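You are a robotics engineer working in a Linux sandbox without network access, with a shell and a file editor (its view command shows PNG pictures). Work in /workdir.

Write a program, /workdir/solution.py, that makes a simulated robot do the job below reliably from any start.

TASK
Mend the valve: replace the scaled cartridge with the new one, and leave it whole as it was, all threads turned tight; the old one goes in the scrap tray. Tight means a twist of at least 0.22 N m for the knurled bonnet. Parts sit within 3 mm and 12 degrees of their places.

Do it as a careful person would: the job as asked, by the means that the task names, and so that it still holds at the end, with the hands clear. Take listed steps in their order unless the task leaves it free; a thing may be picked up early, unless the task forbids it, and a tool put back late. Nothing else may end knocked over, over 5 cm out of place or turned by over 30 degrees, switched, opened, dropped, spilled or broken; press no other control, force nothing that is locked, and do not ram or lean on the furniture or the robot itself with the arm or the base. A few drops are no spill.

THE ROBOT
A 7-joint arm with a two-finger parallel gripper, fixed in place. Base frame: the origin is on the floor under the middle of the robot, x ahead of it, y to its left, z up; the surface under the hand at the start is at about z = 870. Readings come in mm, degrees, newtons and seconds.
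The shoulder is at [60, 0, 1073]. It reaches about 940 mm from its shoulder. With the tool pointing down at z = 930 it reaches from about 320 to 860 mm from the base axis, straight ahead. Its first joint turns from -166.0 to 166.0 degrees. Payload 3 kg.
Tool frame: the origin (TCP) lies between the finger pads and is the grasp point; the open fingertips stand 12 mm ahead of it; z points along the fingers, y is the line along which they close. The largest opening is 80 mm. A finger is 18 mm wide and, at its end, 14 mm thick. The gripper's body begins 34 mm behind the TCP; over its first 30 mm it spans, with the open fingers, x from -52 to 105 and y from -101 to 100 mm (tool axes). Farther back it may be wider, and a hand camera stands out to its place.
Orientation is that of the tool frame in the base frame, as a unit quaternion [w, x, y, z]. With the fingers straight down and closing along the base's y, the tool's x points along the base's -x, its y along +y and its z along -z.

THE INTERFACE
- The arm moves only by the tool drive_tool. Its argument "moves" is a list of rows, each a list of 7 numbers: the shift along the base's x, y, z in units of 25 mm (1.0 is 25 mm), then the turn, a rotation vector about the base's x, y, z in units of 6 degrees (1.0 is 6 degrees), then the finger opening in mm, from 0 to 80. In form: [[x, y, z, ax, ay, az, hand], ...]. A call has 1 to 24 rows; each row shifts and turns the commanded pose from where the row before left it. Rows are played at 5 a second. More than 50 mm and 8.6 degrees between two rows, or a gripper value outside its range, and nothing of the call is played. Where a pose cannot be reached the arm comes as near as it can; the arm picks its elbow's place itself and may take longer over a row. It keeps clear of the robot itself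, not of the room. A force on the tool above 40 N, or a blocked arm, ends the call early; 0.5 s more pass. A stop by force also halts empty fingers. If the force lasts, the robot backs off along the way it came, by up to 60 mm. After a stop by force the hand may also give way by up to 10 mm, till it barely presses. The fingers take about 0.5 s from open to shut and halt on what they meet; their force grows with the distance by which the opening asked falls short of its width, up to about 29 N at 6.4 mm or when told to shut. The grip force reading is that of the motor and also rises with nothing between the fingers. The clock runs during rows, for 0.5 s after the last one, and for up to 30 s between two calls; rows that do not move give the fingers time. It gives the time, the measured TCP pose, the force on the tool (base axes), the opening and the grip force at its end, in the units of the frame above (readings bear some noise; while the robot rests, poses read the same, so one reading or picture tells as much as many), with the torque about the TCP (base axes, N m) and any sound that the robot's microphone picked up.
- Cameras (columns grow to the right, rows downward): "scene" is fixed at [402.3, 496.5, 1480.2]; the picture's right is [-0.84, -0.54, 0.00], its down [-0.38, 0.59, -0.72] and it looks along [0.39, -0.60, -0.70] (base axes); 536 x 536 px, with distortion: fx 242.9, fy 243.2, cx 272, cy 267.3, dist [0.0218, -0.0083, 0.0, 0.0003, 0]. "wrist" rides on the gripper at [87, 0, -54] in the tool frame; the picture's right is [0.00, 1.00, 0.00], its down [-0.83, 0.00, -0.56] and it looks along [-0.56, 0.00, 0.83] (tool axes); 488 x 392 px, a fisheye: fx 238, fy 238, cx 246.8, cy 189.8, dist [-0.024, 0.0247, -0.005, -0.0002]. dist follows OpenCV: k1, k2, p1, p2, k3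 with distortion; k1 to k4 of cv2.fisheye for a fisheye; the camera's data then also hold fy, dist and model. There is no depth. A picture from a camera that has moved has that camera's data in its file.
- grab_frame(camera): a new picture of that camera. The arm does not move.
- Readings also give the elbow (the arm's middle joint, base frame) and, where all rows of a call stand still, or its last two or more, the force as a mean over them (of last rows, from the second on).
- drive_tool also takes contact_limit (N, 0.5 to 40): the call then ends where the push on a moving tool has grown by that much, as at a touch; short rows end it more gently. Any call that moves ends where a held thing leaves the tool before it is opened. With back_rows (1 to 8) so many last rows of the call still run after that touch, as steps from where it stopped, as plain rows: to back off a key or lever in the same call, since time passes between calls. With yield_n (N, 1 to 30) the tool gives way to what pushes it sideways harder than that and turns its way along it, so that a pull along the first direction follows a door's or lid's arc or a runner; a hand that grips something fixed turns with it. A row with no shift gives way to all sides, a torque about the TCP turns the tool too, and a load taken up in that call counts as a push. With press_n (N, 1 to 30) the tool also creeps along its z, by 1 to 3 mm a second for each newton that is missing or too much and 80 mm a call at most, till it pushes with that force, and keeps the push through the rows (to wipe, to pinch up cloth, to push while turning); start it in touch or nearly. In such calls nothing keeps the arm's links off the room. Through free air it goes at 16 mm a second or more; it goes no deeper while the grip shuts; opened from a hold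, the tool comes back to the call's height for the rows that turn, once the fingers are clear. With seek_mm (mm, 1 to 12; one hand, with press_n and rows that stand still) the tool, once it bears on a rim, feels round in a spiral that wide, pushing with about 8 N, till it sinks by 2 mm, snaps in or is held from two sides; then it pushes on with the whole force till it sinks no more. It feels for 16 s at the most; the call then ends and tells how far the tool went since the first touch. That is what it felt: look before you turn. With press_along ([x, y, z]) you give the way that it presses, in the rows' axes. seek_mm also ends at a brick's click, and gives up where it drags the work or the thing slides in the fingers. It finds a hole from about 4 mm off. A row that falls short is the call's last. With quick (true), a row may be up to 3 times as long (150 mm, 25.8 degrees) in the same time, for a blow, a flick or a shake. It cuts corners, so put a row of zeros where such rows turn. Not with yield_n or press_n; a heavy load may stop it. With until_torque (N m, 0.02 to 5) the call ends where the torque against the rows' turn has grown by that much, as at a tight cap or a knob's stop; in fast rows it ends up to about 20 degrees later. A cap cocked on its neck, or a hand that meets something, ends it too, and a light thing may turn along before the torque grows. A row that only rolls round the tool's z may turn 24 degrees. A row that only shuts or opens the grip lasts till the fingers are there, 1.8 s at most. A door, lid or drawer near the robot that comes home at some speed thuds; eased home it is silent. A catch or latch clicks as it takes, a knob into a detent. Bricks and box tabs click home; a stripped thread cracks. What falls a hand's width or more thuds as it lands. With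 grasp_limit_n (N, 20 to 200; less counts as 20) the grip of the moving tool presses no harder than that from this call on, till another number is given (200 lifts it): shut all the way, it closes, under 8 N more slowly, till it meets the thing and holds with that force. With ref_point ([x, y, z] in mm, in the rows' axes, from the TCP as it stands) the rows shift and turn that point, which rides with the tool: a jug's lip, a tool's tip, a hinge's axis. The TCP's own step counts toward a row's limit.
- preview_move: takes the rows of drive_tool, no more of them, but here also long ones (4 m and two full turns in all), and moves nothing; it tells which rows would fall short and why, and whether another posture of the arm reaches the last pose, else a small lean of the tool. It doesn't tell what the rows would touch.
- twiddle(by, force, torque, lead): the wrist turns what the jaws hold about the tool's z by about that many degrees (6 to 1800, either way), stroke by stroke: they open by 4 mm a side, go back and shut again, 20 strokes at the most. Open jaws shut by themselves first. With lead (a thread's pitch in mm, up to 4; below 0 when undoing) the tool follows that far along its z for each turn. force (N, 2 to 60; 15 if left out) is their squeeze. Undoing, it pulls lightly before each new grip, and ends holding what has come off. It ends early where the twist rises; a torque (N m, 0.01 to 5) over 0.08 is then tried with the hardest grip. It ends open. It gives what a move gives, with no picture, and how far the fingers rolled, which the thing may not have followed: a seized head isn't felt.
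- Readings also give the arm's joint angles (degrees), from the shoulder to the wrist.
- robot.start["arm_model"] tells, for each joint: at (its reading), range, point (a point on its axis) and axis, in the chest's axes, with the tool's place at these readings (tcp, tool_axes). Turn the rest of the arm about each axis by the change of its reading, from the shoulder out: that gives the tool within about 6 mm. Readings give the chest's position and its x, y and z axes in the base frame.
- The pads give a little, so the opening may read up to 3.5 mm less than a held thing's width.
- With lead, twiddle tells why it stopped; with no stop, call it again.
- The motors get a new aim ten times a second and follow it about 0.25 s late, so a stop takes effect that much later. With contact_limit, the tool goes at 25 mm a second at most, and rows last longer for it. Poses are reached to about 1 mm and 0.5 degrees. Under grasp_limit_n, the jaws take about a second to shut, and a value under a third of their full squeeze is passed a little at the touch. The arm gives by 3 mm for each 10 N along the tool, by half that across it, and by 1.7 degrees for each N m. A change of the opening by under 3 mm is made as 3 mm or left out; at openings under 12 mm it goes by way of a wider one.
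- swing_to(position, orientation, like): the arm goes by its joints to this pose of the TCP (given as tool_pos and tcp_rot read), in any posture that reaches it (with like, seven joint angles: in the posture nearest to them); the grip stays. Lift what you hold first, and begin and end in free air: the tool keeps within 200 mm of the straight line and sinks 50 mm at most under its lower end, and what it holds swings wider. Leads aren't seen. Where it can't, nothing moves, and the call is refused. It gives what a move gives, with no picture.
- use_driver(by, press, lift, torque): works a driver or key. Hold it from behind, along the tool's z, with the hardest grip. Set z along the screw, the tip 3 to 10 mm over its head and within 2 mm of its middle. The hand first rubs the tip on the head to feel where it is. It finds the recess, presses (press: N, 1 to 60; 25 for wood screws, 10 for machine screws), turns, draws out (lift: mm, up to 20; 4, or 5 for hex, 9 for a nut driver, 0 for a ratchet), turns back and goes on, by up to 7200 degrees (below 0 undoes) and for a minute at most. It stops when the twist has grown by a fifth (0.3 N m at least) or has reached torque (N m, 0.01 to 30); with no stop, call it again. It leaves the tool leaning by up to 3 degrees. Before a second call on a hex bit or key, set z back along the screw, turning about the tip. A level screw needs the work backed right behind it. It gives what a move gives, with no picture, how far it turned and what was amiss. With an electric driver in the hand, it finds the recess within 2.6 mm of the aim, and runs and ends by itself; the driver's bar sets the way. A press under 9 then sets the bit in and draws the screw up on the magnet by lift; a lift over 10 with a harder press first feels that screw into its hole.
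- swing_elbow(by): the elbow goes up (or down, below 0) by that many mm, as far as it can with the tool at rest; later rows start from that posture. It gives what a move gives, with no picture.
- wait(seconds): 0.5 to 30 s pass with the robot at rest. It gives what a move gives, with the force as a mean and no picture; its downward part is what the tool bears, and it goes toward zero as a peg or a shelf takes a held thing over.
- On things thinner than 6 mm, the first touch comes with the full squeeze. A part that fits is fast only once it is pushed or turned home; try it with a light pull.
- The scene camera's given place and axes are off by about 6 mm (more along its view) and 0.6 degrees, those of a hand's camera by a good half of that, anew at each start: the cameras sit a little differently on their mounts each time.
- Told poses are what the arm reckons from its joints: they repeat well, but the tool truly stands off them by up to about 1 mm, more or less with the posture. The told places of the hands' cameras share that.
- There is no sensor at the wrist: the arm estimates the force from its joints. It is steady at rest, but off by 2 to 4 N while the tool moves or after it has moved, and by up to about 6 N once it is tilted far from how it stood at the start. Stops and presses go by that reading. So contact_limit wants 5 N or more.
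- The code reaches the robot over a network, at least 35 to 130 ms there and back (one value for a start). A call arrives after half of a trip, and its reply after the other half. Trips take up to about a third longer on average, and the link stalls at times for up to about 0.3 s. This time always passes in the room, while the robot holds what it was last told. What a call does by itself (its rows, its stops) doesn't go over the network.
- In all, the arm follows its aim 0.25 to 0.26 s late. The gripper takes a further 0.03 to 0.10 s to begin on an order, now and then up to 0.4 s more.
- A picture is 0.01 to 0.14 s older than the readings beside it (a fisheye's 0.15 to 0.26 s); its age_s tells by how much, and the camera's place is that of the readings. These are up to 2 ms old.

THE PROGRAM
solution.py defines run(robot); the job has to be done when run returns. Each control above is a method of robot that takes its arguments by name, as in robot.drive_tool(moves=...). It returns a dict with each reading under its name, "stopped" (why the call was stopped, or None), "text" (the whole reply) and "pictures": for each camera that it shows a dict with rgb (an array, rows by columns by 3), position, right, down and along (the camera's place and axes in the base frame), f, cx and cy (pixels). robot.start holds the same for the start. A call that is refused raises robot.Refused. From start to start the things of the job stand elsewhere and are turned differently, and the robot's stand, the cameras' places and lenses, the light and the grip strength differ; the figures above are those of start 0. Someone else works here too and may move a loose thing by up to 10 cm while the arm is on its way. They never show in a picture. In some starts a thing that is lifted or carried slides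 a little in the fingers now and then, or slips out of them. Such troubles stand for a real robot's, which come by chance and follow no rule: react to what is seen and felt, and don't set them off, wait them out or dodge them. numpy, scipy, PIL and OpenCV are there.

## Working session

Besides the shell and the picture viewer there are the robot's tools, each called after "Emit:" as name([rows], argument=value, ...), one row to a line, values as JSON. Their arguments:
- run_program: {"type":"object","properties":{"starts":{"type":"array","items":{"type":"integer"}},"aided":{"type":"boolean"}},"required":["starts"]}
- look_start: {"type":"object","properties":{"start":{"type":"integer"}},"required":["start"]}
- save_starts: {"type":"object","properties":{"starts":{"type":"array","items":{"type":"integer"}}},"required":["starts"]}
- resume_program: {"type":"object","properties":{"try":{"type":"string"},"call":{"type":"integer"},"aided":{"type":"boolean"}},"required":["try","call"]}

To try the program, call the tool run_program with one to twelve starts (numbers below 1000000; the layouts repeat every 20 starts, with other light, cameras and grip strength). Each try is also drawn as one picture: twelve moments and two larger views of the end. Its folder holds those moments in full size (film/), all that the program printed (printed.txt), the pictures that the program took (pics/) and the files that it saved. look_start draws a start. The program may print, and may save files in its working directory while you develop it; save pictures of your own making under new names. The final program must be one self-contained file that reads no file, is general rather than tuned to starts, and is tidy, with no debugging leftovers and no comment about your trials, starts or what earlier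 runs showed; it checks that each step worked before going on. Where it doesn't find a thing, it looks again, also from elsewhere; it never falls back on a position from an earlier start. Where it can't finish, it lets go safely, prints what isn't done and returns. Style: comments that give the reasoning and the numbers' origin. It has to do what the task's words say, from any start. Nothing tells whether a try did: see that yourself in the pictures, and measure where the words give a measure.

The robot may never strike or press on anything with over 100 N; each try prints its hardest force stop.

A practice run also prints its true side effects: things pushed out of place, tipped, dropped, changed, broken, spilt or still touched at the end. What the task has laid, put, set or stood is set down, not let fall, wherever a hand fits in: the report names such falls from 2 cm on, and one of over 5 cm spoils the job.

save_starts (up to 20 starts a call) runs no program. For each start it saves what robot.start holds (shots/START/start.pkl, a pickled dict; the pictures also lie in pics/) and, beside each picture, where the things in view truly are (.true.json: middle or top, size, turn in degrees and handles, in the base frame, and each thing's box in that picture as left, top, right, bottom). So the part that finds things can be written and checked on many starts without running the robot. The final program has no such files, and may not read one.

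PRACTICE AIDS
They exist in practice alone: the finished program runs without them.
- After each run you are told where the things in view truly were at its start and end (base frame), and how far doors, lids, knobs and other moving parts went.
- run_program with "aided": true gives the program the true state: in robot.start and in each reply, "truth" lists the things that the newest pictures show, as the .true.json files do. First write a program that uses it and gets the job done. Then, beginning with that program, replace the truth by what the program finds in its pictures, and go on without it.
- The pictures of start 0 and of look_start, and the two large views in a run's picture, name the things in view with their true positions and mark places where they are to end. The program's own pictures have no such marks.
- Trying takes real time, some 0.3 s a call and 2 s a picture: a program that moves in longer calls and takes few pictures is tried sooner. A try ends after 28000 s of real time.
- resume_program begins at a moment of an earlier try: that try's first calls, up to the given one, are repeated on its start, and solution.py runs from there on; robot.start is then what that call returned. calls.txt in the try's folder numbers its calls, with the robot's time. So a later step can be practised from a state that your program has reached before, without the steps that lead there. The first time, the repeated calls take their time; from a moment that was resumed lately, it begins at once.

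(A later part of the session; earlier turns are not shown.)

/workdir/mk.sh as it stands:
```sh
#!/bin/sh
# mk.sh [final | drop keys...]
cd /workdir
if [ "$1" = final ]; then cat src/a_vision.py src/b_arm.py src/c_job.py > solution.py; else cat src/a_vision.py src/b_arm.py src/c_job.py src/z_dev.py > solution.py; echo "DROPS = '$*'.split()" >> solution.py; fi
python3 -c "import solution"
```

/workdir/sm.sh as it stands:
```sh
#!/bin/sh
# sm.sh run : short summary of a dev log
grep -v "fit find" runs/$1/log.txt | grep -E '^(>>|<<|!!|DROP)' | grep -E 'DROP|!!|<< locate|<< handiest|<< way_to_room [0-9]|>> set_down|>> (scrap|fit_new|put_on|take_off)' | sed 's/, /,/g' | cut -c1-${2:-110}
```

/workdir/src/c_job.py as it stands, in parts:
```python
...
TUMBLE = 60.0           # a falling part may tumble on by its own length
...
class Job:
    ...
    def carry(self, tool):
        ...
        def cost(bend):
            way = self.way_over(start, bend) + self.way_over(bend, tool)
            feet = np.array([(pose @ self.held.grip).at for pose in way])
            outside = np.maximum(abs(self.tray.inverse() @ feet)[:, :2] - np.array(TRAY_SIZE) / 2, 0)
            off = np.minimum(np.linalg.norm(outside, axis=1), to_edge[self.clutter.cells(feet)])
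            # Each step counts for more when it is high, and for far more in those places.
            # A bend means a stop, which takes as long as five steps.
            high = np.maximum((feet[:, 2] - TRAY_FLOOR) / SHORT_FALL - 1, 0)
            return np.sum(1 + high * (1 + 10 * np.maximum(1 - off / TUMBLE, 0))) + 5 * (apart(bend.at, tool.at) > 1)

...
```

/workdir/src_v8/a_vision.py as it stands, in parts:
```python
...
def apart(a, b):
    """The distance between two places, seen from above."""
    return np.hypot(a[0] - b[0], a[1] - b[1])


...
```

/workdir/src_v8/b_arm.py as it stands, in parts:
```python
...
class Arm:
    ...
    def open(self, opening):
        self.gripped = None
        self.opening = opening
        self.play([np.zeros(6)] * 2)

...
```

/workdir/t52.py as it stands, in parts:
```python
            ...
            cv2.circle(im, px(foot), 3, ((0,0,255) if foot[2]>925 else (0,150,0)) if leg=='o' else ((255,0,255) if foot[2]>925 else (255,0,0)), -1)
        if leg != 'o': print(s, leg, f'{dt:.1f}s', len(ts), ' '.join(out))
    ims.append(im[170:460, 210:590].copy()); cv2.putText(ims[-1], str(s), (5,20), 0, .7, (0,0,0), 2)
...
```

```bash
cd /workdir; python3 - <<'E'
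p='src/c_job.py'; s=open(p).read()
s=s.replace("""            # A bend means a stop, which takes as long as five steps.
""","""            # A bend means a stop, so it has to save a good ten steps.
""").replace("+ 5 * (apart(bend.at, tool.at) > 1)","+ 10 * (apart(bend.at, tool.at) > 1)")
open(p,'w').write(s)
E
./mk.sh final; sed -i "s/if leg != 'o': print/print/" t52.py; python3 t52.py | cut -c1-150 | sort -k2,2 -s
```

```text
0 b 1.1s 1 203:32 189:32 176:90 162:90 149:90 135:143 122:143 109:143 97:143 85:143 74:143 64:143
1 b 1.1s 1 349:32 335:32 321:90 307:90 294:90 280:143 266:143 252:143 238:143 225:143 211:143 198:143
2 b 1.2s 1 342:201 328:201 314:201 300:201 286:143 272:143 258:143 244:143 231:143 217:143 203:143 190:143
3 b 1.2s 1 377:32 364:32 350:90 336:90 322:90 308:143 294:143 281:143 267:143 253:143 240:143 226:143
4 b 1.2s 1 321:32 307:32 293:90 279:90 265:90 250:143 236:143 222:143 208:143 194:143 180:143 166:143
5 b 1.1s 1 334:201 320:201 306:201 292:201 278:143 264:143 250:143 236:143 221:143 207:143 193:143 179:143
6 b 1.2s 1 359:32 345:32 331:90 317:90 303:90 289:143 275:143 261:143 247:143 233:143 220:143 206:143
7 b 1.1s 1 333:32 319:32 305:90 291:90 277:90 263:143 249:143 235:143 221:143 207:143 193:143 179:143
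8 b 1.1s 1 315:181 301:181 287:143 273:143 259:143 245:143 231:143 217:143 203:143 189:143 175:143 161:143
9 b 1.1s 1 340:181 326:181 312:143 299:143 285:143 271:143 258:143 244:143 231:143 217:143 204:143 191:143
10 b 1.1s 1 327:32 314:32 300:90 286:90 273:90 259:143 246:143 232:143 219:143 206:143 193:143 180:143
11 b 1.2s 1 342:181 328:181 314:143 300:143 287:143 273:143 259:143 246:143 232:143 219:143 205:143 192:143
12 b 1.2s 1 268:201 254:201 241:201 227:143 213:143 199:143 186:143 172:143 159:143 146:143 133:143 120:143
13 b 1.2s 1 355:32 341:32 327:90 313:90 299:90 285:143 271:143 257:143 243:143 229:143 216:143 202:143
14 b 1.1s 1 340:181 326:181 312:143 298:143 284:143 270:143 256:143 242:143 228:143 214:143 201:143 187:143
15 b 1.2s 1 235:32 221:32 207:90 193:90 178:90 164:143 150:143 136:143 122:143 108:143 94:143 80:143
16 b 1.1s 1 279:32 265:32 251:90 237:90 224:90 210:143 197:143 183:143 170:143 157:143 144:143 131:143
17 b 1.2s 1 207:32 193:32 180:90 167:90 154:90 142:143 130:143 118:143 106:143 94:143 82:143 71:143
18 b 1.1s 1 374:32 360:32 346:90 332:90 318:90 305:143 291:143 277:143 264:143 250:143 237:143 223:143
19 b 1.2s 1 358:32 344:32 331:90 317:90 304:90 290:143 277:143 263:143 250:143 237:143 224:143 211:143
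0 n 1.2s 2 65:32 55:32 45:48 40:48 41:80 47:80 57:80 69:80 69:116 68:116 67:116 65:116 64:116
1 n 1.2s 1 79:32 79:32 81:32 87:32 95:32 105:32 116:80 128:80 141:116 155:116 169:116 183:116 198:116
2 n 1.2s 1 74:32 87:48 99:48 112:80 124:116 137:116 150:116 163:116 176:116 190:116
3 n 1.3s 1 71:32 83:32 96:32 109:32 121:48 134:48 147:48 160:80 172:116 185:116 199:116 212:116 226:116
4 n 1.2s 1 52:32 66:48 80:80 94:116 109:116 123:116 137:116 151:116 166:116
5 n 1.2s 1 73:48 83:48 94:70 106:80 118:116 130:116 142:116 154:116 167:116 179:116
6 n 1.2s 1 119:80 130:80 141:116 152:116 163:116 173:116 184:116 195:116 206:116
7 n 1.1s 1 59:32 69:32 79:48 90:48 101:80 113:116 126:116 138:116 152:116 165:116 179:116
8 n 1.2s 1 50:32 58:32 66:48 73:48 81:48 89:80 98:80 109:116 121:116 134:116 147:116 161:116
9 n 1.2s 1 64:32 77:32 89:48 102:48 115:80 127:116 140:116 152:116 165:116 178:116 191:116
10 n 1.2s 1 38:32 51:32 66:32 80:48 94:48 108:116 123:116 137:116 151:116 165:116 180:116
11 n 1.1s 1 80:32 92:70 104:70 116:80 128:116 141:116 153:116 166:116 179:116 192:116
12 n 1.3s 1 67:32 54:32 42:32 35:32 36:48 45:48 55:48 66:80 76:116 87:116 97:116 108:116 120:116
13 n 1.2s 1 76:32 88:32 99:48 111:48 123:80 136:116 149:116 162:116 175:116 188:116 202:116
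14 n 1.2s 1 96:48 103:48 111:48 120:80 130:116 140:116 151:116 163:116 175:116 187:116
15 n 1.3s 2 51:32 37:32 25:32 18:32 21:48 27:48 33:48 39:80 45:80 52:116 59:116 59:116 61:116 68:116 80:116
16 n 1.4s 1 61:32 50:32 38:32 28:32 25:32 33:32 45:48 57:48 69:80 82:116 94:116 106:116 118:116 131:116
17 n 1.1s 2 60:48 55:48 52:80 53:80 58:80 66:80 76:80 76:116 71:116 70:116 70:116 71:116
18 n 1.2s 1 63:32 73:32 85:32 98:32 113:32 128:80 143:80 159:116 175:116 191:116 207:116 223:116
19 n 1.1s 1 95:32 108:48 121:48 134:48 146:116 159:116 172:116 185:116 198:116 211:116
0 o 1.1s 2 64:116 53:116 47:116 46:116 53:116 64:80 64:80 49:80 35:48 20:48 6:48 0:32 0:32 0:32
1 o 1.4s 1 198:116 180:116 162:116 144:116 127:116 109:80 91:48 74:32 57:32 39:32 22:32 5:32 0:32 0:32 0:32 0:32
2 o 1.4s 2 190:116 174:116 158:116 143:116 128:116 113:80 98:80 85:32 72:32 72:32 53:32 35:32 17:32 3:32 0:32 0:32 0:32 0:32
3 o 1.6s 1 226:116 208:116 189:116 171:116 152:116 134:80 115:32 97:32 79:32 61:32 43:32 25:32 7:32 0:32 0:32 0:32 0:32
4 o 1.4s 2 166:116 153:116 142:116 132:116 122:116 115:80 109:80 106:32 105:32 105:32 88:32 72:32 56:32 41:32 25:32 9:32 0:32 0:32 0:32
5 o 1.4s 1 179:116 161:116 143:116 126:116 108:116 90:80 72:71 55:71 38:71 22:71 10:32 0:32 0:32 0:32 0:32
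6 o 1.5s 1 206:116 187:116 169:116 150:116 131:116 112:80 94:71 75:71 56:71 38:32 19:32 4:32 0:32 0:32 0:32 0:32
7 o 1.4s 2 179:116 163:116 148:116 133:116 119:116 105:80 92:80 80:32 69:32 69:32 51:32 33:32 19:32 5:32 0:32 0:32 0:32
8 o 1.4s 1 161:116 143:116 125:116 106:116 88:116 70:80 52:32 34:32 16:32 0:32 0:32 0:32 0:32 0:32
9 o 1.4s 1 191:116 172:116 154:116 136:116 117:116 99:80 81:71 63:71 44:71 26:71 8:32 0:32 0:32 0:32 0:32
10 o 1.4s 2 180:116 163:116 147:116 131:116 115:116 99:80 82:80 66:32 50:32 50:32 31:32 12:32 0:32 0:32 0:32 0:32
11 o 1.5s 1 192:116 173:116 155:116 136:116 117:116 99:80 80:71 62:71 44:71 26:71 8:32 0:32 0:32 0:32 0:32
12 o 1.3s 1 120:116 103:116 86:116 69:116 52:116 35:80 18:32 2:32 0:32 0:32 0:32 0:32
13 o 1.5s 1 202:116 184:116 165:116 147:116 129:116 110:80 92:71 74:71 56:71 38:71 21:71 4:32 0:32 0:32 0:32 0:32
14 o 1.4s 1 187:116 168:116 149:116 131:116 112:116 93:80 75:32 56:32 37:32 19:32 1:32 0:32 0:32 0:32 0:32
15 o 1.2s 2 80:116 71:116 65:116 63:116 62:116 61:80 60:70 59:32 59:32 59:32 39:32 20:32 1:32 0:32 0:32
16 o 1.3s 1 131:116 113:116 95:116 77:116 60:116 42:80 24:32 6:32 0:32 0:32 0:32 0:32
17 o 1.2s 2 71:116 61:116 51:116 42:116 33:116 30:116 34:80 34:48 20:48 9:48 0:32 0:32 0:32 0:32
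18 o 1.6s 1 223:116 205:116 187:116 168:116 150:116 132:80 114:32 96:32 78:32 60:32 42:32 24:32 6:32 0:32 0:32 0:32 0:32
19 o 1.5s 1 211:116 192:116 174:116 156:116 137:116 119:80 101:32 82:32 64:32 45:32 27:32 9:32 0:32 0:32 0:32 0:32
```

```bash
cd /workdir; python3 - <<'E'
p='src/c_job.py'; s=open(p).read()
s=s.replace("""            # Each step counts for more when it is high, and for far more in those places.
            # A bend means a stop, so it has to save a good ten steps.
""","""            # Each step counts for more when it is high, and for far more in those places.
            # A bend means a stop, so it has to save some steps.
""").replace("np.sum(1 + high * (1 + 10 * np.maximum(1 - off / TUMBLE, 0))) + 10 * (apart(bend.at, tool.at) > 1)","np.sum(1 + high * (0.4 + 20 * np.maximum(1 - off / TUMBLE, 0))) + 4 * (apart(bend.at, tool.at) > 1)")
open(p,'w').write(s)
E
./mk.sh final; python3 t52.py | cut -c1-150 | sort -k2,2 -s | grep -v 'b 1..s 1'
```

```text
0 b 2.4s 1 203:32 189:32 176:90 162:90 149:90 135:143 122:143 109:143 97:143 85:143 74:143 64:143
0 n 2.0s 2 65:32 55:32 45:48 40:48 41:80 47:80 57:80 69:80 69:116 68:116 67:116 65:116 64:116
1 n 1.5s 1 79:32 79:32 81:32 87:32 95:32 105:32 116:80 128:80 141:116 155:116 169:116 183:116 198:116
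2 n 1.8s 1 74:32 87:48 99:48 112:80 124:116 137:116 150:116 163:116 176:116 190:116
3 n 1.2s 1 71:32 83:32 96:32 109:32 121:48 134:48 147:48 160:80 172:116 185:116 199:116 212:116 226:116
4 n 1.2s 1 52:32 66:48 80:80 94:116 109:116 123:116 137:116 151:116 166:116
5 n 1.1s 1 73:48 83:48 94:70 106:80 118:116 130:116 142:116 154:116 167:116 179:116
6 n 1.1s 1 119:80 130:80 141:116 152:116 163:116 173:116 184:116 195:116 206:116
7 n 1.2s 1 59:32 69:32 79:48 90:48 101:80 113:116 126:116 138:116 152:116 165:116 179:116
8 n 1.2s 2 50:32 55:32 61:32 66:48 71:48 77:48 85:80 95:80 95:116 111:116 127:116 144:116 161:116
9 n 1.2s 1 64:32 77:32 89:48 102:48 115:80 127:116 140:116 152:116 165:116 178:116 191:116
10 n 1.3s 1 38:32 51:32 66:32 80:48 94:48 108:116 123:116 137:116 151:116 165:116 180:116
11 n 1.1s 1 80:32 92:70 104:70 116:80 128:116 141:116 153:116 166:116 179:116 192:116
12 n 1.7s 1 67:32 54:32 42:32 35:32 36:48 45:48 55:48 66:80 76:116 87:116 97:116 108:116 120:116
13 n 1.2s 1 76:32 88:32 99:48 111:48 123:80 136:116 149:116 162:116 175:116 188:116 202:116
14 n 1.1s 1 96:48 103:48 111:48 120:80 130:116 140:116 151:116 163:116 175:116 187:116
15 n 1.4s 2 51:32 37:32 25:32 18:32 21:48 27:48 33:48 39:80 45:80 52:116 59:116 59:116 61:116 68:116 80:116
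16 n 1.4s 1 61:32 50:32 38:32 28:32 25:32 33:32 45:48 57:48 69:80 82:116 94:116 106:116 118:116 131:116
17 n 1.2s 2 60:48 55:48 52:80 53:80 58:80 66:80 76:80 76:116 71:116 70:116 70:116 71:116
18 n 1.3s 1 63:32 73:32 85:32 98:32 113:32 128:80 143:80 159:116 175:116 191:116 207:116 223:116
19 n 1.1s 1 95:32 108:48 121:48 134:48 146:116 159:116 172:116 185:116 198:116 211:116
0 o 2.2s 2 64:116 53:116 47:116 46:116 53:116 64:80 64:80 49:80 35:48 20:48 6:48 0:32 0:32 0:32
1 o 1.7s 1 198:116 180:116 162:116 144:116 127:116 109:80 91:48 74:32 57:32 39:32 22:32 5:32 0:32 0:32 0:32 0:32
2 o 1.7s 2 190:116 174:116 158:116 143:116 128:116 113:80 98:80 85:32 72:32 72:32 53:32 35:32 17:32 3:32 0:32 0:32 0:32 0:32
3 o 1.6s 1 226:116 208:116 189:116 171:116 152:116 134:80 115:32 97:32 79:32 61:32 43:32 25:32 7:32 0:32 0:32 0:32 0:32
4 o 1.3s 2 166:116 151:116 138:116 124:116 112:116 102:80 93:80 86:71 82:71 81:32 81:32 64:32 47:32 30:32 13:32 0:32 0:32 0:32
5 o 1.5s 2 179:116 165:116 150:116 137:116 123:116 111:80 100:80 90:32 82:32 82:32 65:32 48:32 31:32 14:32 0:32 0:32 0:32
6 o 1.4s 1 206:116 187:116 169:116 150:116 131:116 112:80 94:71 75:71 56:71 38:32 19:32 4:32 0:32 0:32 0:32 0:32
7 o 1.4s 2 179:116 163:116 148:116 133:116 119:116 105:80 92:80 80:32 69:32 69:32 51:32 33:32 19:32 5:32 0:32 0:32 0:32
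8 o 1.4s 1 161:116 143:116 125:116 106:116 88:116 70:80 52:32 34:32 16:32 0:32 0:32 0:32 0:32 0:32
9 o 1.4s 2 191:116 175:116 158:116 142:116 126:116 110:80 94:80 77:32 61:32 61:32 43:32 24:32 7:32 0:32 0:32 0:32 0:32
10 o 1.4s 2 180:116 163:116 147:116 131:116 115:116 99:80 82:80 66:32 50:32 50:32 31:32 12:32 0:32 0:32 0:32 0:32
11 o 1.4s 2 192:116 176:116 160:116 143:116 127:116 111:80 95:80 79:32 63:32 63:32 44:32 24:32 6:32 0:32 0:32 0:32 0:32
12 o 2.2s 2 120:116 108:116 96:116 86:116 76:116 69:116 65:80 65:48 46:48 29:32 15:32 2:32 0:32 0:32 0:32
13 o 1.4s 2 202:116 187:116 171:116 156:116 141:116 126:80 112:80 99:32 86:32 86:32 66:32 47:32 27:32 11:32 0:32 0:32 0:32 0:32
14 o 1.4s 1 187:116 168:116 149:116 131:116 112:116 93:80 75:32 56:32 37:32 19:32 1:32 0:32 0:32 0:32 0:32
15 o 1.7s 2 80:116 71:116 66:116 63:116 62:116 61:116 61:80 60:48 60:32 40:32 21:32 1:32 0:32 0:32
16 o 1.7s 1 131:116 113:116 95:116 77:116 60:116 42:80 24:32 6:32 0:32 0:32 0:32 0:32
17 o 1.8s 2 71:116 61:116 51:116 42:116 33:116 30:116 34:80 34:48 20:48 9:48 0:32 0:32 0:32 0:32
18 o 1.5s 1 223:116 205:116 187:116 168:116 150:116 132:80 114:32 96:32 78:32 60:32 42:32 24:32 6:32 0:32 0:32 0:32 0:32
19 o 1.5s 1 211:116 192:116 174:116 156:116 137:116 119:80 101:32 82:32 64:32 45:32 27:32 9:32 0:32 0:32 0:32 0:32
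```

```bash
cd /workdir; ./mk.sh o nobonnet
```

```text
(no output)
```

Emit:
run_program(starts=[20,40,35,55,37,57,77,32,36,25], aided=true)

```text
start 20: the program ran to its end; ended at 356 s after 209 calls; force stops 0; side effects: none; picture: runs/062_start20/film.png
truly, at the start (base frame, mm): new cartridge middle [543.0, 295.0, 900.0], turned -101.0 degrees; knurled bonnet middle [655.0, 175.0, 973.0], turned -90.0 degrees; scaled cartridge middle [654.0, 175.0, 972.0], turned -90.0 degrees; tray top [659.0, 311.0, 874.0], turned -108.0 degrees; stone sample middle [570.0, 19.0, 878.0], turned -96.0 degrees; shower valve middle [655.0, 175.0, 920.0], turned -90.0 degrees; stone sample middle [571.0, -112.0, 878.0], turned -90.0 degrees; flood light head middle [808.0, -145.0, 1023.0], turned to 0.0 degrees (shut 0.0, open 60.0); scrap tray middle [659.0, 311.0, 881.0], turned -108.0 degrees
truly, at the end (base frame, mm): new cartridge middle [654.0, 176.0, 972.0], turned -89.0 degrees; knurled bonnet middle [703.0, 8.0, 884.0], turned -141.0 degrees; scaled cartridge middle [659.0, 310.0, 904.0], turned 45.0 degrees; tray top [659.0, 311.0, 874.0], turned -108.0 degrees; shower valve middle [656.0, 176.0, 920.0], turned -90.0 degrees; scrap tray middle [659.0, 311.0, 881.0], turned -108.0 degrees; canvas drop cloth middle [767.0, 395.0, 891.0], its own corners [[745.0, 403.0, 872.0], [823.0, 271.0, 871.0], [761.0, 344.0, 928.0], [662.0, 531.0, 872.0]], 17% lying open; stone sample middle [570.0, 19.0, 878.0], turned -96.0 degrees; flood light head middle [808.0, -145.0, 1023.0], turned to 0.0 degrees (shut 0.0, open 60.0)
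truly, parts that move: flood light head turns from 0 (shut) to 60 (open) degrees: 0 at the start, 0 to 0 on the way, 0 at the end; island cabinet drawer slides from 0 (shut) to 400 (open) mm: 0 at the start, 0 to 0 on the way, 0 at the end; drawer cabinet drawer slides from 0 (shut) to 400 (open) mm: 0 at the start, 0 to 0 on the way, 0 at the end
DROP o
Trouble: the part slipped out of the fingers.
The valve is mended.

start 40: the program ran to its end; ended at 2338 s after 908 calls; force stops 0; side effects: wj scaled on the floor; wj scaled was dropped, not set down; picture: runs/062_start40/film.png
truly, at the start (base frame, mm): new cartridge middle [543.0, 295.0, 900.0], turned -101.0 degrees; knurled bonnet middle [655.0, 175.0, 973.0], turned -90.0 degrees; scaled cartridge middle [654.0, 175.0, 972.0], turned -90.0 degrees; tray top [659.0, 311.0, 874.0], turned -108.0 degrees
truly, at the end (base frame, mm): new cartridge middle [654.0, 176.0, 972.0], turned -89.0 degrees; knurled bonnet middle [707.0, 12.0, 884.0], turned -157.0 degrees; scaled cartridge middle [-41.0, 361.0, 17.0], turned -178.0 degrees; tray top [659.0, 311.0, 874.0], turned -108.0 degrees; shower valve middle [655.0, 175.0, 920.0], turned -90.0 degrees; scrap tray middle [659.0, 311.0, 881.0], turned -108.0 degrees; canvas drop cloth middle [767.0, 395.0, 891.0], its own corners [[745.0, 403.0, 872.0], [823.0, 271.0, 871.0], [761.0, 344.0, 928.0], [662.0, 531.0, 872.0]], 17% lying open; stone sample middle [570.0, 19.0, 878.0], turned -96.0 degrees; flood light head middle [808.0, -145.0, 1023.0], turned to 0.0 degrees (shut 0.0, open 60.0); shower valve leaflet middle [973.0, 401.0, 1003.0], turned -92.0 degrees
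truly, parts that move: flood light head turns from 0 (shut) to 60 (open) degrees: 0 at the start, 0 to 0 on the way, 0 at the end; island cabinet drawer slides from 0 (shut) to 400 (open) mm: 0 at the start, 0 to 0 on the way, 0 at the end; drawer cabinet drawer slides from 0 (shut) to 400 (open) mm: 0 at the start, 0 to 0 on the way, 0 at the end
DROP o
Trouble: the part slipped out of the fingers.
Trouble: the old cartridge was not found.
Trouble: the old cartridge was not found.
Trouble: the old cartridge was not found.
Trouble: the old cartridge was not found.
Trouble: the old cartridge was not found.
Trouble: the old cartridge was not found.
Trouble: the old cartridge was not found.
Trouble: the old cartridge was not found.
Trouble: the old cartridge was not found.
Trouble: the old cartridge was not found.
Trouble: the old cartridge was not found.
Trouble: the old cartridge was not found.
Trouble: the old cartridge was not found.
Trouble: the old cartridge was not found.
Trouble: the old cartridge was not found.
Not done: set the old cartridge down in the tray.

start 35: the program ran to its end; ended at 347 s after 214 calls; force stops 0; side effects: none; picture: runs/062_start35/film.png
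truly, at the start (base frame, mm): new cartridge middle [468.0, 419.0, 900.0], turned -94.0 degrees; knurled bonnet middle [605.0, 275.0, 973.0], turned -90.0 degrees; scaled cartridge middle [603.0, 275.0, 972.0], turned -90.0 degrees; tray top [580.0, 423.0, 874.0], turned -123.0 degrees; stone sample middle [521.0, -12.0, 878.0], turned -90.0 degrees; stone sample middle [520.0, 120.0, 878.0], turned -96.0 degrees; flood light head middle [758.0, -44.0, 1023.0], turned to 0.0 degrees (shut 0.0, open 60.0)
truly, at the end (base frame, mm): new cartridge middle [603.0, 275.0, 972.0], turned -90.0 degrees; knurled bonnet middle [657.0, 135.0, 884.0], turned 0.0 degrees; scaled cartridge middle [580.0, 421.0, 904.0], turned 4.0 degrees; tray top [580.0, 423.0, 874.0], turned -123.0 degrees; shower valve middle [605.0, 275.0, 920.0], turned -90.0 degrees; scrap tray middle [580.0, 423.0, 881.0], turned -123.0 degrees; canvas drop cloth middle [717.0, 495.0, 891.0], its own corners [[694.0, 503.0, 872.0], [772.0, 371.0, 871.0], [711.0, 445.0, 928.0], [612.0, 631.0, 872.0]], 17% lying open; stone sample middle [520.0, 120.0, 878.0], turned -96.0 degrees; flood light head middle [758.0, -44.0, 1023.0], turned to 0.0 degrees (shut 0.0, open 60.0); shower valve leaflet middle [939.0, 444.0, 1003.0], turned -86.0 degrees
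truly, parts that move: flood light head turns from 0 (shut) to 60 (open) degrees: 0 at the start, 0 to 0 on the way, 0 at the end; island cabinet drawer slides from 0 (shut) to 400 (open) mm: 0 at the start, 0 to 0 on the way, 0 at the end; drawer cabinet drawer slides from 0 (shut) to 400 (open) mm: 0 at the start, 0 to 0 on the way, 0 at the end
Trouble: the part slipped out of the fingers.
DROP o
Trouble: the part slipped out of the fingers.
The valve is mended.

start 55: the program ran to its end; ended at 405 s after 244 calls; force stops 0; side effects: none; picture: runs/062_start55/film.png
truly, at the start (base frame, mm): new cartridge middle [468.0, 419.0, 900.0], turned -94.0 degrees; knurled bonnet middle [605.0, 275.0, 973.0], turned -90.0 degrees; scaled cartridge middle [603.0, 275.0, 972.0], turned -90.0 degrees; tray top [580.0, 423.0, 874.0], turned -123.0 degrees
truly, at the end (base frame, mm): new cartridge middle [603.0, 276.0, 972.0], turned -89.0 degrees; knurled bonnet middle [656.0, 107.0, 884.0], turned -149.0 degrees; scaled cartridge middle [578.0, 421.0, 904.0], turned 23.0 degrees; tray top [580.0, 423.0, 874.0], turned -123.0 degrees; shower valve middle [605.0, 276.0, 920.0], turned -90.0 degrees; scrap tray middle [580.0, 423.0, 881.0], turned -123.0 degrees; canvas drop cloth middle [717.0, 495.0, 891.0], its own corners [[694.0, 503.0, 872.0], [772.0, 371.0, 871.0], [711.0, 445.0, 928.0], [612.0, 631.0, 872.0]], 17% lying open; stone sample middle [520.0, 120.0, 878.0], turned -96.0 degrees; flood light head middle [758.0, -44.0, 1023.0], turned to 0.0 degrees (shut 0.0, open 60.0); shower valve leaflet middle [939.0, 444.0, 1003.0], turned -86.0 degrees
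truly, parts that move: flood light head turns from 0 (shut) to 60 (open) degrees: 0 at the start, 0 to 0 on the way, 0 at the end; island cabinet drawer slides from 0 (shut) to 400 (open) mm: 0 at the start, 0 to 0 on the way, 0 at the end; drawer cabinet drawer slides from 0 (shut) to 400 (open) mm: 0 at the start, 0 to 0 on the way, 0 at the end
DROP o
Trouble: the part slipped out of the fingers.
Trouble: the new cartridge has moved.
The valve is mended.

start 37: the program ran to its end; ended at 592 s after 298 calls; force stops 0; side effects: none; picture: runs/062_start37/film.png
truly, at the start (base frame, mm): new cartridge middle [455.0, 311.0, 900.0], turned -81.0 degrees; knurled bonnet middle [555.0, 225.0, 973.0], turned -90.0 degrees; scaled cartridge middle [554.0, 225.0, 972.0], turned -90.0 degrees; tray top [552.0, 361.0, 874.0], turned -88.0 degrees
truly, at the end (base frame, mm): new cartridge middle [553.0, 226.0, 972.0], turned -90.0 degrees; knurled bonnet middle [606.0, 62.0, 884.0], turned -161.0 degrees; scaled cartridge middle [550.0, 361.0, 893.0], turned 15.0 degrees; tray top [550.0, 361.0, 874.0], turned -89.0 degrees; shower valve middle [555.0, 225.0, 920.0], turned -90.0 degrees; scrap tray middle [550.0, 361.0, 881.0], turned -89.0 degrees; canvas drop cloth middle [667.0, 445.0, 891.0], its own corners [[644.0, 453.0, 872.0], [725.0, 326.0, 871.0], [661.0, 394.0, 929.0], [562.0, 581.0, 872.0]], 17% lying open; stone sample middle [470.0, 70.0, 878.0], turned -96.0 degrees; shower valve leaflet middle [865.0, 378.0, 1003.0], turned -91.0 degrees; flood light head middle [708.0, -94.0, 1023.0], turned to 0.0 degrees (shut 0.0, open 60.0)
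truly, parts that move: flood light head turns from 0 (shut) to 60 (open) degrees: 0 at the start, 0 to 0 on the way, 0 at the end; island cabinet drawer slides from 0 (shut) to 400 (open) mm: 0 at the start, 0 to 0 on the way, 0 at the end; drawer cabinet drawer slides from 0 (shut) to 400 (open) mm: 0 at the start, 0 to 0 on the way, 0 at the end
DROP o
Trouble: the part slipped out of the fingers.
Trouble: there is no room for the hand to reach into the tray.
The valve is mended.

start 57: the program ran to its end; ended at 570 s after 279 calls; force stops 0; side effects: wj scaled was dropped, not set down; picture: runs/062_start57/film.png
truly, at the start (base frame, mm): new cartridge middle [455.0, 311.0, 900.0], turned -81.0 degrees; knurled bonnet middle [555.0, 225.0, 973.0], turned -90.0 degrees; scaled cartridge middle [554.0, 225.0, 972.0], turned -90.0 degrees; tray top [552.0, 361.0, 874.0], turned -88.0 degrees; flood light head middle [708.0, -94.0, 1023.0], turned to 0.0 degrees (shut 0.0, open 60.0); stone sample middle [471.0, -62.0, 878.0], turned -90.0 degrees; stone sample middle [470.0, 70.0, 878.0], turned -96.0 degrees; shower valve middle [555.0, 225.0, 920.0], turned -90.0 degrees
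truly, at the end (base frame, mm): new cartridge middle [554.0, 226.0, 972.0], turned -90.0 degrees; knurled bonnet middle [638.0, 62.0, 884.0], turned -162.0 degrees; scaled cartridge middle [609.0, 311.0, 888.0], turned 22.0 degrees; tray top [551.0, 361.0, 874.0], turned -89.0 degrees; shower valve middle [555.0, 226.0, 920.0], turned -90.0 degrees; scrap tray middle [551.0, 361.0, 881.0], turned -89.0 degrees; canvas drop cloth middle [668.0, 446.0, 891.0], its own corners [[644.0, 453.0, 872.0], [731.0, 333.0, 871.0], [663.0, 395.0, 929.0], [562.0, 581.0, 872.0]], 17% lying open; shower valve leaflet middle [865.0, 378.0, 1003.0], turned -91.0 degrees; stone sample middle [470.0, 70.0, 878.0], turned -96.0 degrees
truly, parts that move: flood light head turns from 0 (shut) to 60 (open) degrees: 0 at the start, 0 to 0 on the way, 0 at the end; island cabinet drawer slides from 0 (shut) to 400 (open) mm: 0 at the start, 0 to 0 on the way, 0 at the end; drawer cabinet drawer slides from 0 (shut) to 400 (open) mm: 0 at the start, 0 to 0 on the way, 0 at the end
DROP o
Trouble: the part slipped out of the fingers.
Trouble: there is no room for the hand to take the old cartridge.
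Trouble: there is no room for the hand to take the old cartridge.
Trouble: there is no room for the hand to take the old cartridge.
Trouble: the new cartridge has moved.
Trouble: there is no room for the hand to take the old cartridge.
Trouble: there is no room for the hand to take the old cartridge.
Trouble: there is no room for the hand to take the old cartridge.
Not done: set the old cartridge down in the tray.

start 77: the program ran to its end; ended at 285 s after 188 calls; force stops 0; side effects: none; picture: runs/062_start77/film.png
truly, at the start (base frame, mm): new cartridge middle [455.0, 311.0, 900.0], turned -81.0 degrees; knurled bonnet middle [555.0, 225.0, 973.0], turned -90.0 degrees; scaled cartridge middle [554.0, 225.0, 972.0], turned -90.0 degrees; tray top [552.0, 361.0, 874.0], turned -88.0 degrees; shower valve middle [555.0, 225.0, 920.0], turned -90.0 degrees; stone sample middle [470.0, 69.0, 878.0], turned -96.0 degrees; scrap tray middle [552.0, 361.0, 881.0], turned -88.0 degrees
truly, at the end (base frame, mm): new cartridge middle [554.0, 226.0, 972.0], turned -91.0 degrees; knurled bonnet middle [640.0, 62.0, 884.0], turned -178.0 degrees; scaled cartridge middle [551.0, 361.0, 904.0], turned -110.0 degrees; tray top [552.0, 361.0, 874.0], turned -88.0 degrees; shower valve middle [555.0, 226.0, 920.0], turned -90.0 degrees; scrap tray middle [552.0, 361.0, 881.0], turned -88.0 degrees; canvas drop cloth middle [667.0, 445.0, 891.0], its own corners [[645.0, 453.0, 872.0], [723.0, 321.0, 871.0], [661.0, 394.0, 928.0], [562.0, 581.0, 872.0]], 17% lying open; stone sample middle [470.0, 69.0, 878.0], turned -96.0 degrees; shower valve leaflet middle [865.0, 378.0, 1003.0], turned -91.0 degrees; flood light head middle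 [708.0, -95.0, 1023.0], turned to 0.0 degrees (shut 0.0, open 60.0)
truly, parts that move: flood light head turns from 0 (shut) to 60 (open) degrees: 0 at the start, 0 to 0 on the way, 0 at the end; island cabinet drawer slides from 0 (shut) to 400 (open) mm: 0 at the start, 0 to 0 on the way, 0 at the end; drawer cabinet drawer slides from 0 (shut) to 400 (open) mm: 0 at the start, 0 to 0 on the way, 0 at the end
DROP o
Trouble: the part slipped out of the fingers.
The valve is mended.

start 32: the program ran to its end; ended at 318 s after 193 calls; force stops 0; side effects: none; picture: runs/062_start32/film.png
truly, at the start (base frame, mm): new cartridge middle [450.0, 257.0, 900.0], turned -66.0 degrees; knurled bonnet middle [605.0, 125.0, 973.0], turned -90.0 degrees; scaled cartridge middle [604.0, 125.0, 972.0], turned -90.0 degrees; tray top [558.0, 311.0, 874.0], turned -93.0 degrees
truly, at the end (base frame, mm): new cartridge middle [604.0, 126.0, 972.0], turned -89.0 degrees; knurled bonnet middle [698.0, -4.0, 884.0], turned -34.0 degrees; scaled cartridge middle [553.0, 310.0, 891.0], turned 0.0 degrees; tray top [558.0, 311.0, 874.0], turned -93.0 degrees; shower valve middle [605.0, 125.0, 920.0], turned -90.0 degrees; scrap tray middle [558.0, 311.0, 881.0], turned -93.0 degrees; canvas drop cloth middle [716.0, 345.0, 890.0], its own corners [[694.0, 353.0, 871.0], [775.0, 217.0, 871.0], [701.0, 286.0, 906.0], [612.0, 481.0, 872.0]], 17% lying open; stone sample middle [520.0, -30.0, 878.0], turned -96.0 degrees; flood light head middle [758.0, -194.0, 1023.0], turned to 0.0 degrees (shut 0.0, open 60.0)
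truly, parts that move: flood light head turns from 0 (shut) to 60 (open) degrees: 0 at the start, 0 to 0 on the way, 0 at the end; island cabinet drawer slides from 0 (shut) to 400 (open) mm: 0 at the start, 0 to 0 on the way, 0 at the end; drawer cabinet drawer slides from 0 (shut) to 400 (open) mm: 0 at the start, 0 to 0 on the way, 0 at the end
DROP o
Trouble: the part slipped out of the fingers.
The valve is mended.

start 36: the program ran to its end; ended at 291 s after 187 calls; force stops 0; side effects: none; picture: runs/062_start36/film.png
truly, at the start (base frame, mm): new cartridge middle [403.0, 337.0, 900.0], turned -95.0 degrees; knurled bonnet middle [555.0, 175.0, 973.0], turned -90.0 degrees; scaled cartridge middle [554.0, 175.0, 972.0], turned -90.0 degrees; tray top [505.0, 371.0, 874.0], turned -89.0 degrees; flood light head middle [708.0, -144.0, 1023.0], turned to 0.0 degrees (shut 0.0, open 60.0); stone sample middle [471.0, -112.0, 878.0], turned -90.0 degrees; stone sample middle [470.0, 20.0, 878.0], turned -96.0 degrees; hammer middle [670.0, -400.0, 886.0], turned -175.0 degrees; flood light switch middle [747.0, -268.0, 915.0], turned to -0.0 degrees (shut 0.0, open 50.0); flood light middle [758.0, -186.0, 955.0], turned -130.0 degrees
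truly, at the end (base frame, mm): new cartridge middle [553.0, 175.0, 972.0], turned -90.0 degrees; knurled bonnet middle [607.0, 12.0, 884.0], turned -159.0 degrees; scaled cartridge middle [505.0, 368.0, 904.0], turned 10.0 degrees; tray top [505.0, 371.0, 874.0], turned -89.0 degrees; shower valve middle [555.0, 175.0, 920.0], turned -90.0 degrees; scrap tray middle [505.0, 371.0, 881.0], turned -89.0 degrees; canvas drop cloth middle [667.0, 395.0, 891.0], its own corners [[644.0, 403.0, 872.0], [722.0, 271.0, 871.0], [661.0, 345.0, 928.0], [562.0, 531.0, 872.0]], 17% lying open; stone sample middle [470.0, 20.0, 878.0], turned -96.0 degrees; flood light head middle [708.0, -144.0, 1023.0], turned to 0.0 degrees (shut 0.0, open 60.0)
truly, parts that move: flood light head turns from 0 (shut) to 60 (open) degrees: 0 at the start, 0 to 0 on the way, 0 at the end; flood light switch turns from 0 (shut) to 50 (open) degrees: -0 at the start, -0 to -0 on the way, -0 at the end; island cabinet drawer slides from 0 (shut) to 400 (open) mm: 0 at the start, 0 to 0 on the way, 0 at the end; drawer cabinet drawer slides from 0 (shut) to 400 (open) mm: 0 at the start, 0 to 0 on the way, 0 at the end
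DROP o
Trouble: the part slipped out of the fingers.
The valve is mended.

start 25: the program ran to its end; ended at 306 s after 205 calls; force stops 0; side effects: none; picture: runs/062_start25/film.png
truly, at the start (base frame, mm): new cartridge middle [531.0, 319.0, 900.0], turned -159.0 degrees; knurled bonnet middle [605.0, 225.0, 973.0], turned -90.0 degrees; scaled cartridge middle [604.0, 225.0, 972.0], turned -90.0 degrees; tray top [520.0, 462.0, 874.0], turned -112.0 degrees; scrap tray middle [520.0, 462.0, 881.0], turned -112.0 degrees; shower valve middle [605.0, 225.0, 920.0], turned -90.0 degrees
truly, at the end (base frame, mm): new cartridge middle [604.0, 225.0, 972.0], turned -90.0 degrees; knurled bonnet middle [658.0, 62.0, 884.0], turned -160.0 degrees; scaled cartridge middle [517.0, 462.0, 904.0], turned -121.0 degrees; tray top [520.0, 462.0, 874.0], turned -112.0 degrees; shower valve middle [606.0, 225.0, 920.0], turned -90.0 degrees; canvas drop cloth middle [717.0, 445.0, 891.0], its own corners [[695.0, 453.0, 872.0], [773.0, 321.0, 871.0], [711.0, 394.0, 928.0], [612.0, 581.0, 872.0]], 17% lying open; stone sample middle [520.0, 69.0, 878.0], turned -96.0 degrees; scrap tray middle [520.0, 462.0, 881.0], turned -112.0 degrees; flood light head middle [758.0, -95.0, 1023.0], turned to 0.0 degrees (shut 0.0, open 60.0); shower valve leaflet middle [934.0, 434.0, 1003.0], turned -83.0 degrees
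truly, parts that move: flood light head turns from 0 (shut) to 60 (open) degrees: 0 at the start, 0 to 0 on the way, 0 at the end; island cabinet drawer slides from 0 (shut) to 400 (open) mm: 0 at the start, 0 to 0 on the way, 0 at the end; drawer cabinet drawer slides from 0 (shut) to 400 (open) mm: 0 at the start, 0 to 0 on the way, 0 at the end
DROP o
Trouble: the part slipped out of the fingers.
Trouble: the old cartridge has moved.
The valve is mended.
```

```bash
cd /workdir; grep -n -B8 -A8 '^DROP' runs/062_start40/log.txt | cut -c1-220; echo; grep -n -B6 -A6 '^DROP' runs/062_start57/log.txt | cut -c1-220; sh sm.sh 062_start57 | head -40
```

```text
129->> close_on old cartridge <[655.0, 175.3, 942.0] yaw -179.6 lean 0.0> Grasp<[655.0, 175.3, 997.5] yaw -89.6 lean 180.0> h 90
130-#93 t141.5 3r  [654.9, 174.7, 1020.7] h90.6 l0.2 F [0.3, 0.4, 1.5] Mz 0.04 w 30.3 K[707,12,884]-157/0 S[654,175,972]-90/0 N[543,295,900]-101/0 V[655,175,920]-90 
131-#94 t142.3 1r  [654.8, 174.6, 1020.8] h90.6 l0.2 F [0.3, 0.4, 1.7] Mz 0.04 w 30.3 K[707,12,884]-157/0 S[654,175,972]-90/0 N[543,295,900]-101/0 V[655,175,920]-90 
132-#95 t144.1 6r conta [654.7, 175.5, 997.4] h90.6 l0.2 F [-0.2, 0.4, 0.5] Mz 0.07 w 30.3 K[707,12,884]-157/0 S[654,175,972]-90/0 N[543,295,900]-101/0 V[655,175,920]-90 
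133-#96 t145.4 2r  [654.6, 175.5, 997.4] h90.6 l0.1 F [-0.4, 0.3, 0.6] Mz 0.07 w 8.4 K[707,12,884]-157/0 S[653,175,973]-90/1 N[543,295,900]-101/0 V[655,175,920]-90 
134-<< close_on None grip <[0.3, -0.0, 55.4] yaw 90.2 lean 179.9>[-0.001  0.    -1.   ] part <[654.5, 175.3, 942.0] yaw -179.6 lean 0.1>
135-#97 t147.0 5r  [654.7, 175.2, 1045.7] h90.6 l0.1 F [0.0, 0.1, -1.0] Mz -0.05 w 8.4 K[707,12,884]-157/0 S[653,175,1021]-90/1 N[543,295,900]-101/0 V[655,175,920]-90 
136->> lay_in_tray
137:DROP o 2
138-#100 t151.2 9r  [578.0, 221.9, 1009.1] h59.9 l0.4 F [0.9, 0.9, 1.6] Mz -0.01 w 30.3 K[707,12,884]-157/0 S[125,369,18]-2/90 N[544,299,900]-104/0 V[655,175,920]-90 
139-#101 t152.8 4r  [578.0, 221.9, 1009.2] h59.9 l0.4 F [0.9, 0.9, 1.7] Mz -0.01 w 0.0 K[707,12,884]-157/0 S[-41,361,17]-178/90 N[544,299,900]-104/0 V[655,175,920]-90 
140-!! lay_in_tray the part slipped out of the fingers
141-!! scrap_old_cartridge the part slipped out of the fingers
142->> recover
143-#102 t154.1 2r  [578.0, 221.9, 1009.2] h59.9 l0.4 F [0.9, 1.0, 1.6] Mz 0.0 w 14.1 K[707,12,884]-157/0 S[-41,361,17]-178/90 N[544,299,900]-104/0 V[655,175,920]-90 
144-#103 t155.5 4r  [577.9, 222.0, 1059.6] h59.9 l0.4 F [-0.7, -0.2, 1.0] Mz -0.13 w 14.1 K[707,12,884]-157/0 S[-41,361,17]-178/90 N[544,299,900]-104/0 V[655,175,920]-90 
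145-#104 t156.7 3r  [578.1, 222.1, 1060.8] h59.9 l0.3 F [-0.8, 0.3, 0.5] Mz -0.17 w 14.1 K[707,12,884]-157/0 S[-41,361,17]-178/90 N[544,299,900]-104/0 V[655,175,920]-90 

131-#94 t143.3 1r  [554.9, 227.8, 1020.6] h89.6 l0.2 F [-0.5, -1.0, 0.7] Mz 0.1 w 29.7 K[638,62,884]-162/0 S[553,226,972]-90/0 N[455,311,900]-81/0 V[555,226,920]-90 
132-#95 t145.1 6r conta [553.8, 227.9, 997.6] h89.6 l0.2 F [2.2, -0.9, -0.5] Mz 0.22 w 29.7 K[638,62,884]-162/0 S[553,226,972]-90/0 N[455,311,900]-81/0 V[555,226,920]-90 
133-#96 t146.3 2r  [553.8, 227.9, 997.5] h89.6 l0.2 F [1.3, -0.3, -0.6] Mz 0.23 w 8.6 K[638,62,884]-162/0 S[553,226,973]-90/1 N[455,311,900]-81/0 V[555,226,920]-90 
134-<< close_on None grip <[0.2, 0.0, 55.5] yaw 89.7 lean 179.8>[ 0.003 -0.    -1.   ] part <[553.8, 227.5, 942.0] yaw 179.9 lean 0.0>
135-#97 t148.0 5r  [554.5, 227.6, 1045.7] h89.6 l0.2 F [0.1, -0.6, -1.3] Mz 0.02 w 8.6 K[638,62,884]-162/0 S[553,225,1021]-90/1 N[455,311,900]-81/0 V[555,226,920]-90 
136->> lay_in_tray
137:DROP o 3
138-#100 t152.2 10r  [622.7, 286.0, 1009.4] h60.0 l0.1 F [0.0, -1.7, 0.6] Mz 0.13 w 30.7 K[638,62,884]-162/0 S[609,311,888]22/90 N[455,311,900]-81/0 V[555,226,920]-90 
139-#101 t153.8 4r  [622.7, 286.0, 1009.4] h60.0 l0.1 F [0.0, -1.7, 0.6] Mz 0.13 w 0.0 K[638,62,884]-162/0 S[609,311,888]22/90 N[455,311,900]-81/0 V[555,226,920]-90 
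140-!! lay_in_tray the part slipped out of the fingers
141-!! scrap_old_cartridge the part slipped out of the fingers
142->> recover
143-#102 t155.0 2r  [622.7, 286.0, 1009.4] h60.0 l0.1 F [0.0, -1.7, 0.7] Mz 0.12 w 13.9 K[638,62,884]-162/0 S[609,311,888]22/90 N[455,311,900]-81/0 V[555,226,920]-90 
>> take_off_bonnet
>> set_down <[639.0,62.2,889.0] yaw 150.0 lean 180.0>
>> scrap_old_cartridge
<< locate <[455.9,312.5,869.9] yaw 0.0 lean 0.0> 
<< handiest Grasp<[554.7,227.5,997.5] yaw -90.1 lean 180.0> h 90 
DROP o 3
!! lay_in_tray the part slipped out of the fingers
!! scrap_old_cartridge the part slipped out of the fingers
>> scrap_old_cartridge
<< locate <[456.0,312.5,870.2] yaw 0.0 lean 0.0> 
<< locate <[620.2,285.3,887.5] yaw 111.1 lean 90.0> 
!! roll there is no room for the hand to roll the old cartridge
!! handiest there is no room for the hand to take the old cartridge
!! scrap_old_cartridge there is no room for the hand to take the old cartridge
>> scrap_old_cartridge
<< locate <[455.1,312.2,870.2] yaw 0.0 lean 0.0> 
<< locate <[620.6,284.0,887.5] yaw 110.4 lean 90.0> 
!! roll there is no room for the hand to roll the old cartridge
!! handiest there is no room for the hand to take the old cartridge
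!! scrap_old_cartridge there is no room for the hand to take the old cartridge
>> scrap_old_cartridge
<< locate <[455.5,312.2,870.1] yaw 0.0 lean 0.0> 
<< locate <[620.8,283.7,887.5] yaw 111.8 lean 90.0> 
!! roll there is no room for the hand to roll the old cartridge
!! handiest there is no room for the hand to take the old cartridge
!! scrap_old_cartridge there is no room for the hand to take the old cartridge
>> fit_new_cartridge
<< locate <[455.7,312.5,870.3] yaw 0.0 lean 0.0> 
<< handiest Grasp<[455.7,312.5,925.8] yaw -81.0 lean 180.0> h 99 
!! pick the new cartridge has moved
!! fit_new_cartridge the new cartridge has moved
>> fit_new_cartridge
<< locate <[479.6,391.2,870.0] yaw -17.9 lean 0.0> 
<< handiest Grasp<[479.6,391.2,925.5] yaw -87.0 lean 180.0> h 93 
>> scrap_old_cartridge
<< locate <[620.6,283.8,887.5] yaw 111.2 lean 90.0> 
!! roll there is no room for the hand to roll the old cartridge
!! handiest there is no room for the hand to take the old cartridge
!! scrap_old_cartridge there is no room for the hand to take the old cartridge
>> scrap_old_cartridge
```

View /workdir/runs/062_start57/film.png

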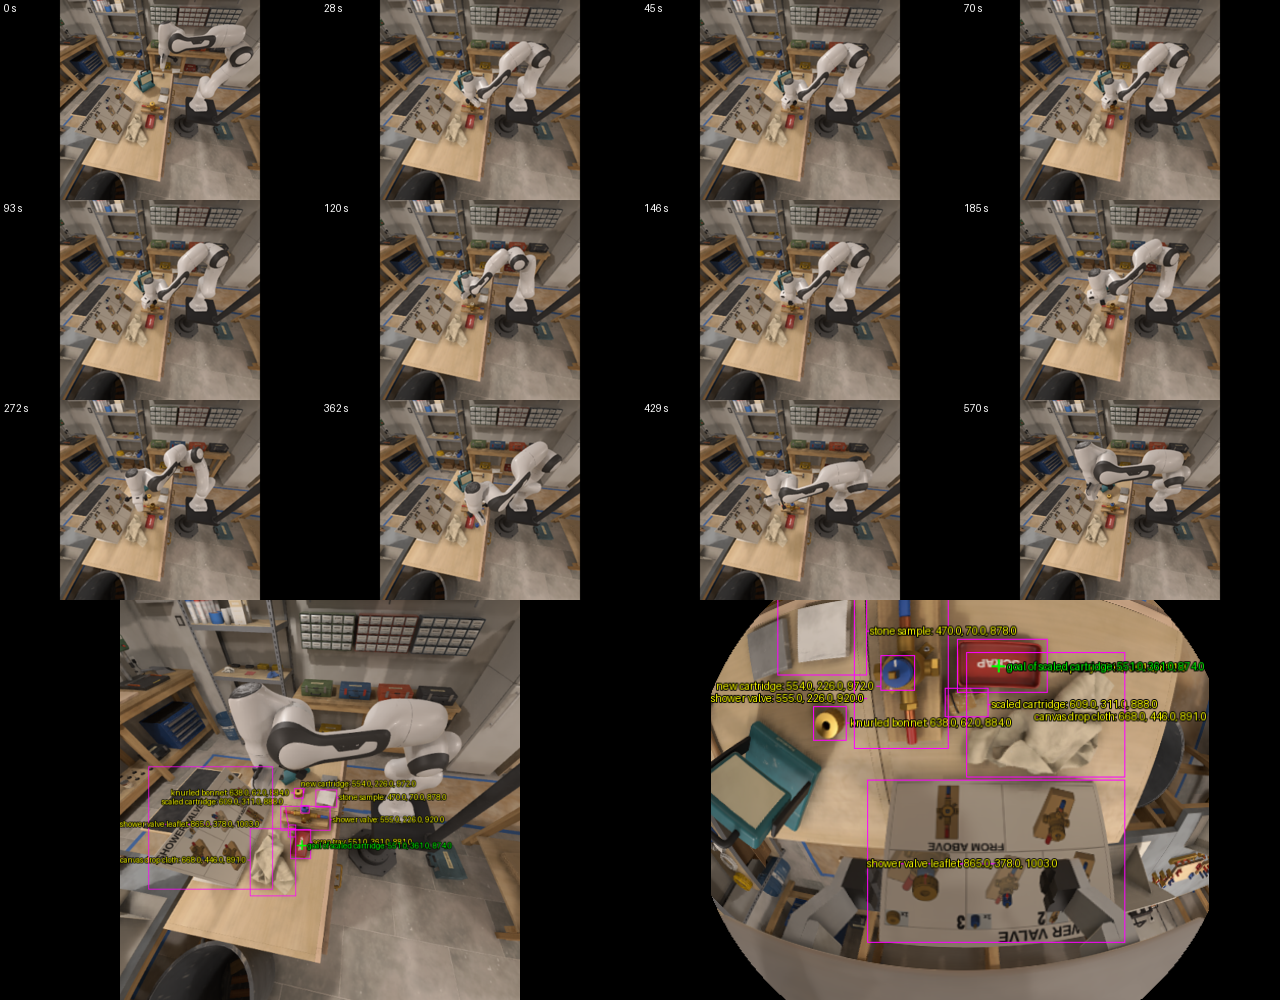

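```bash
cd /workdir; python3 - <<'E'
import glob, itertools
for f in sorted(glob.glob('runs/*/printed.txt')):
    L=[l.strip() for l in open(f) if l.strip()]
    g=[(k,len(list(v))) for k,v in itertools.groupby(L, key=lambda l: 'noroom' if 'no room' in l else 'notfound' if 'not found' in l else l)]
    big=[(k,n) for k,n in g if n>=2 and k in('noroom','notfound')]
    if big: print(f.split('/')[1], big, '|', L[-1][:50])
E
```

```text
015_start13 [('notfound', 2)] | g the new cartridge was not found
015_start16 [('notfound', 2)] | g the new cartridge was not found
021_start0 [('noroom', 4)] | Not done: put the old cartridge in the tray; fit t
021_start1 [('noroom', 4)] | Not done: put the old cartridge in the tray; fit t
021_start2 [('noroom', 4)] | Not done: put the old cartridge in the tray; fit t
021_start3 [('noroom', 4)] | Not done: put the old cartridge in the tray; fit t
024_start2 [('noroom', 4)] | Not done: put the old cartridge in the tray.
024_start6 [('noroom', 4)] | Not done: put the old cartridge in the tray; fit t
024_start9 [('noroom', 4)] | Not done: put the old cartridge in the tray.
025_start13 [('noroom', 4)] | The valve is mended.
028_start7 [('noroom', 4)] | Not done: put the old cartridge in the tray; fit t
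029_start103 [('notfound', 3)] | The valve is mended.
030_start111 [('notfound', 3)] | Not done: screw the bonnet on tight.
030_start117 [('notfound', 3)] | Not done: fit the new cartridge; screw the bonnet 
040_start224 [('noroom', 4), ('noroom', 3), ('notfound', 2)] | Not done: put the old cartridge in the tray.
041_start224 [('noroom', 10)] | Not done: put the old cartridge in the tray.
044_start17 [('noroom', 4)] | Not done: fit the new cartridge; screw the bonnet 
061_start297 [('noroom', 6), ('noroom', 8)] | Not done: set the old cartridge down in the tray.
062_start40 [('notfound', 15)] | Not done: set the old cartridge down in the tray.
062_start57 [('noroom', 3), ('noroom', 3)] | Not done: set the old cartridge down in the tray.
```

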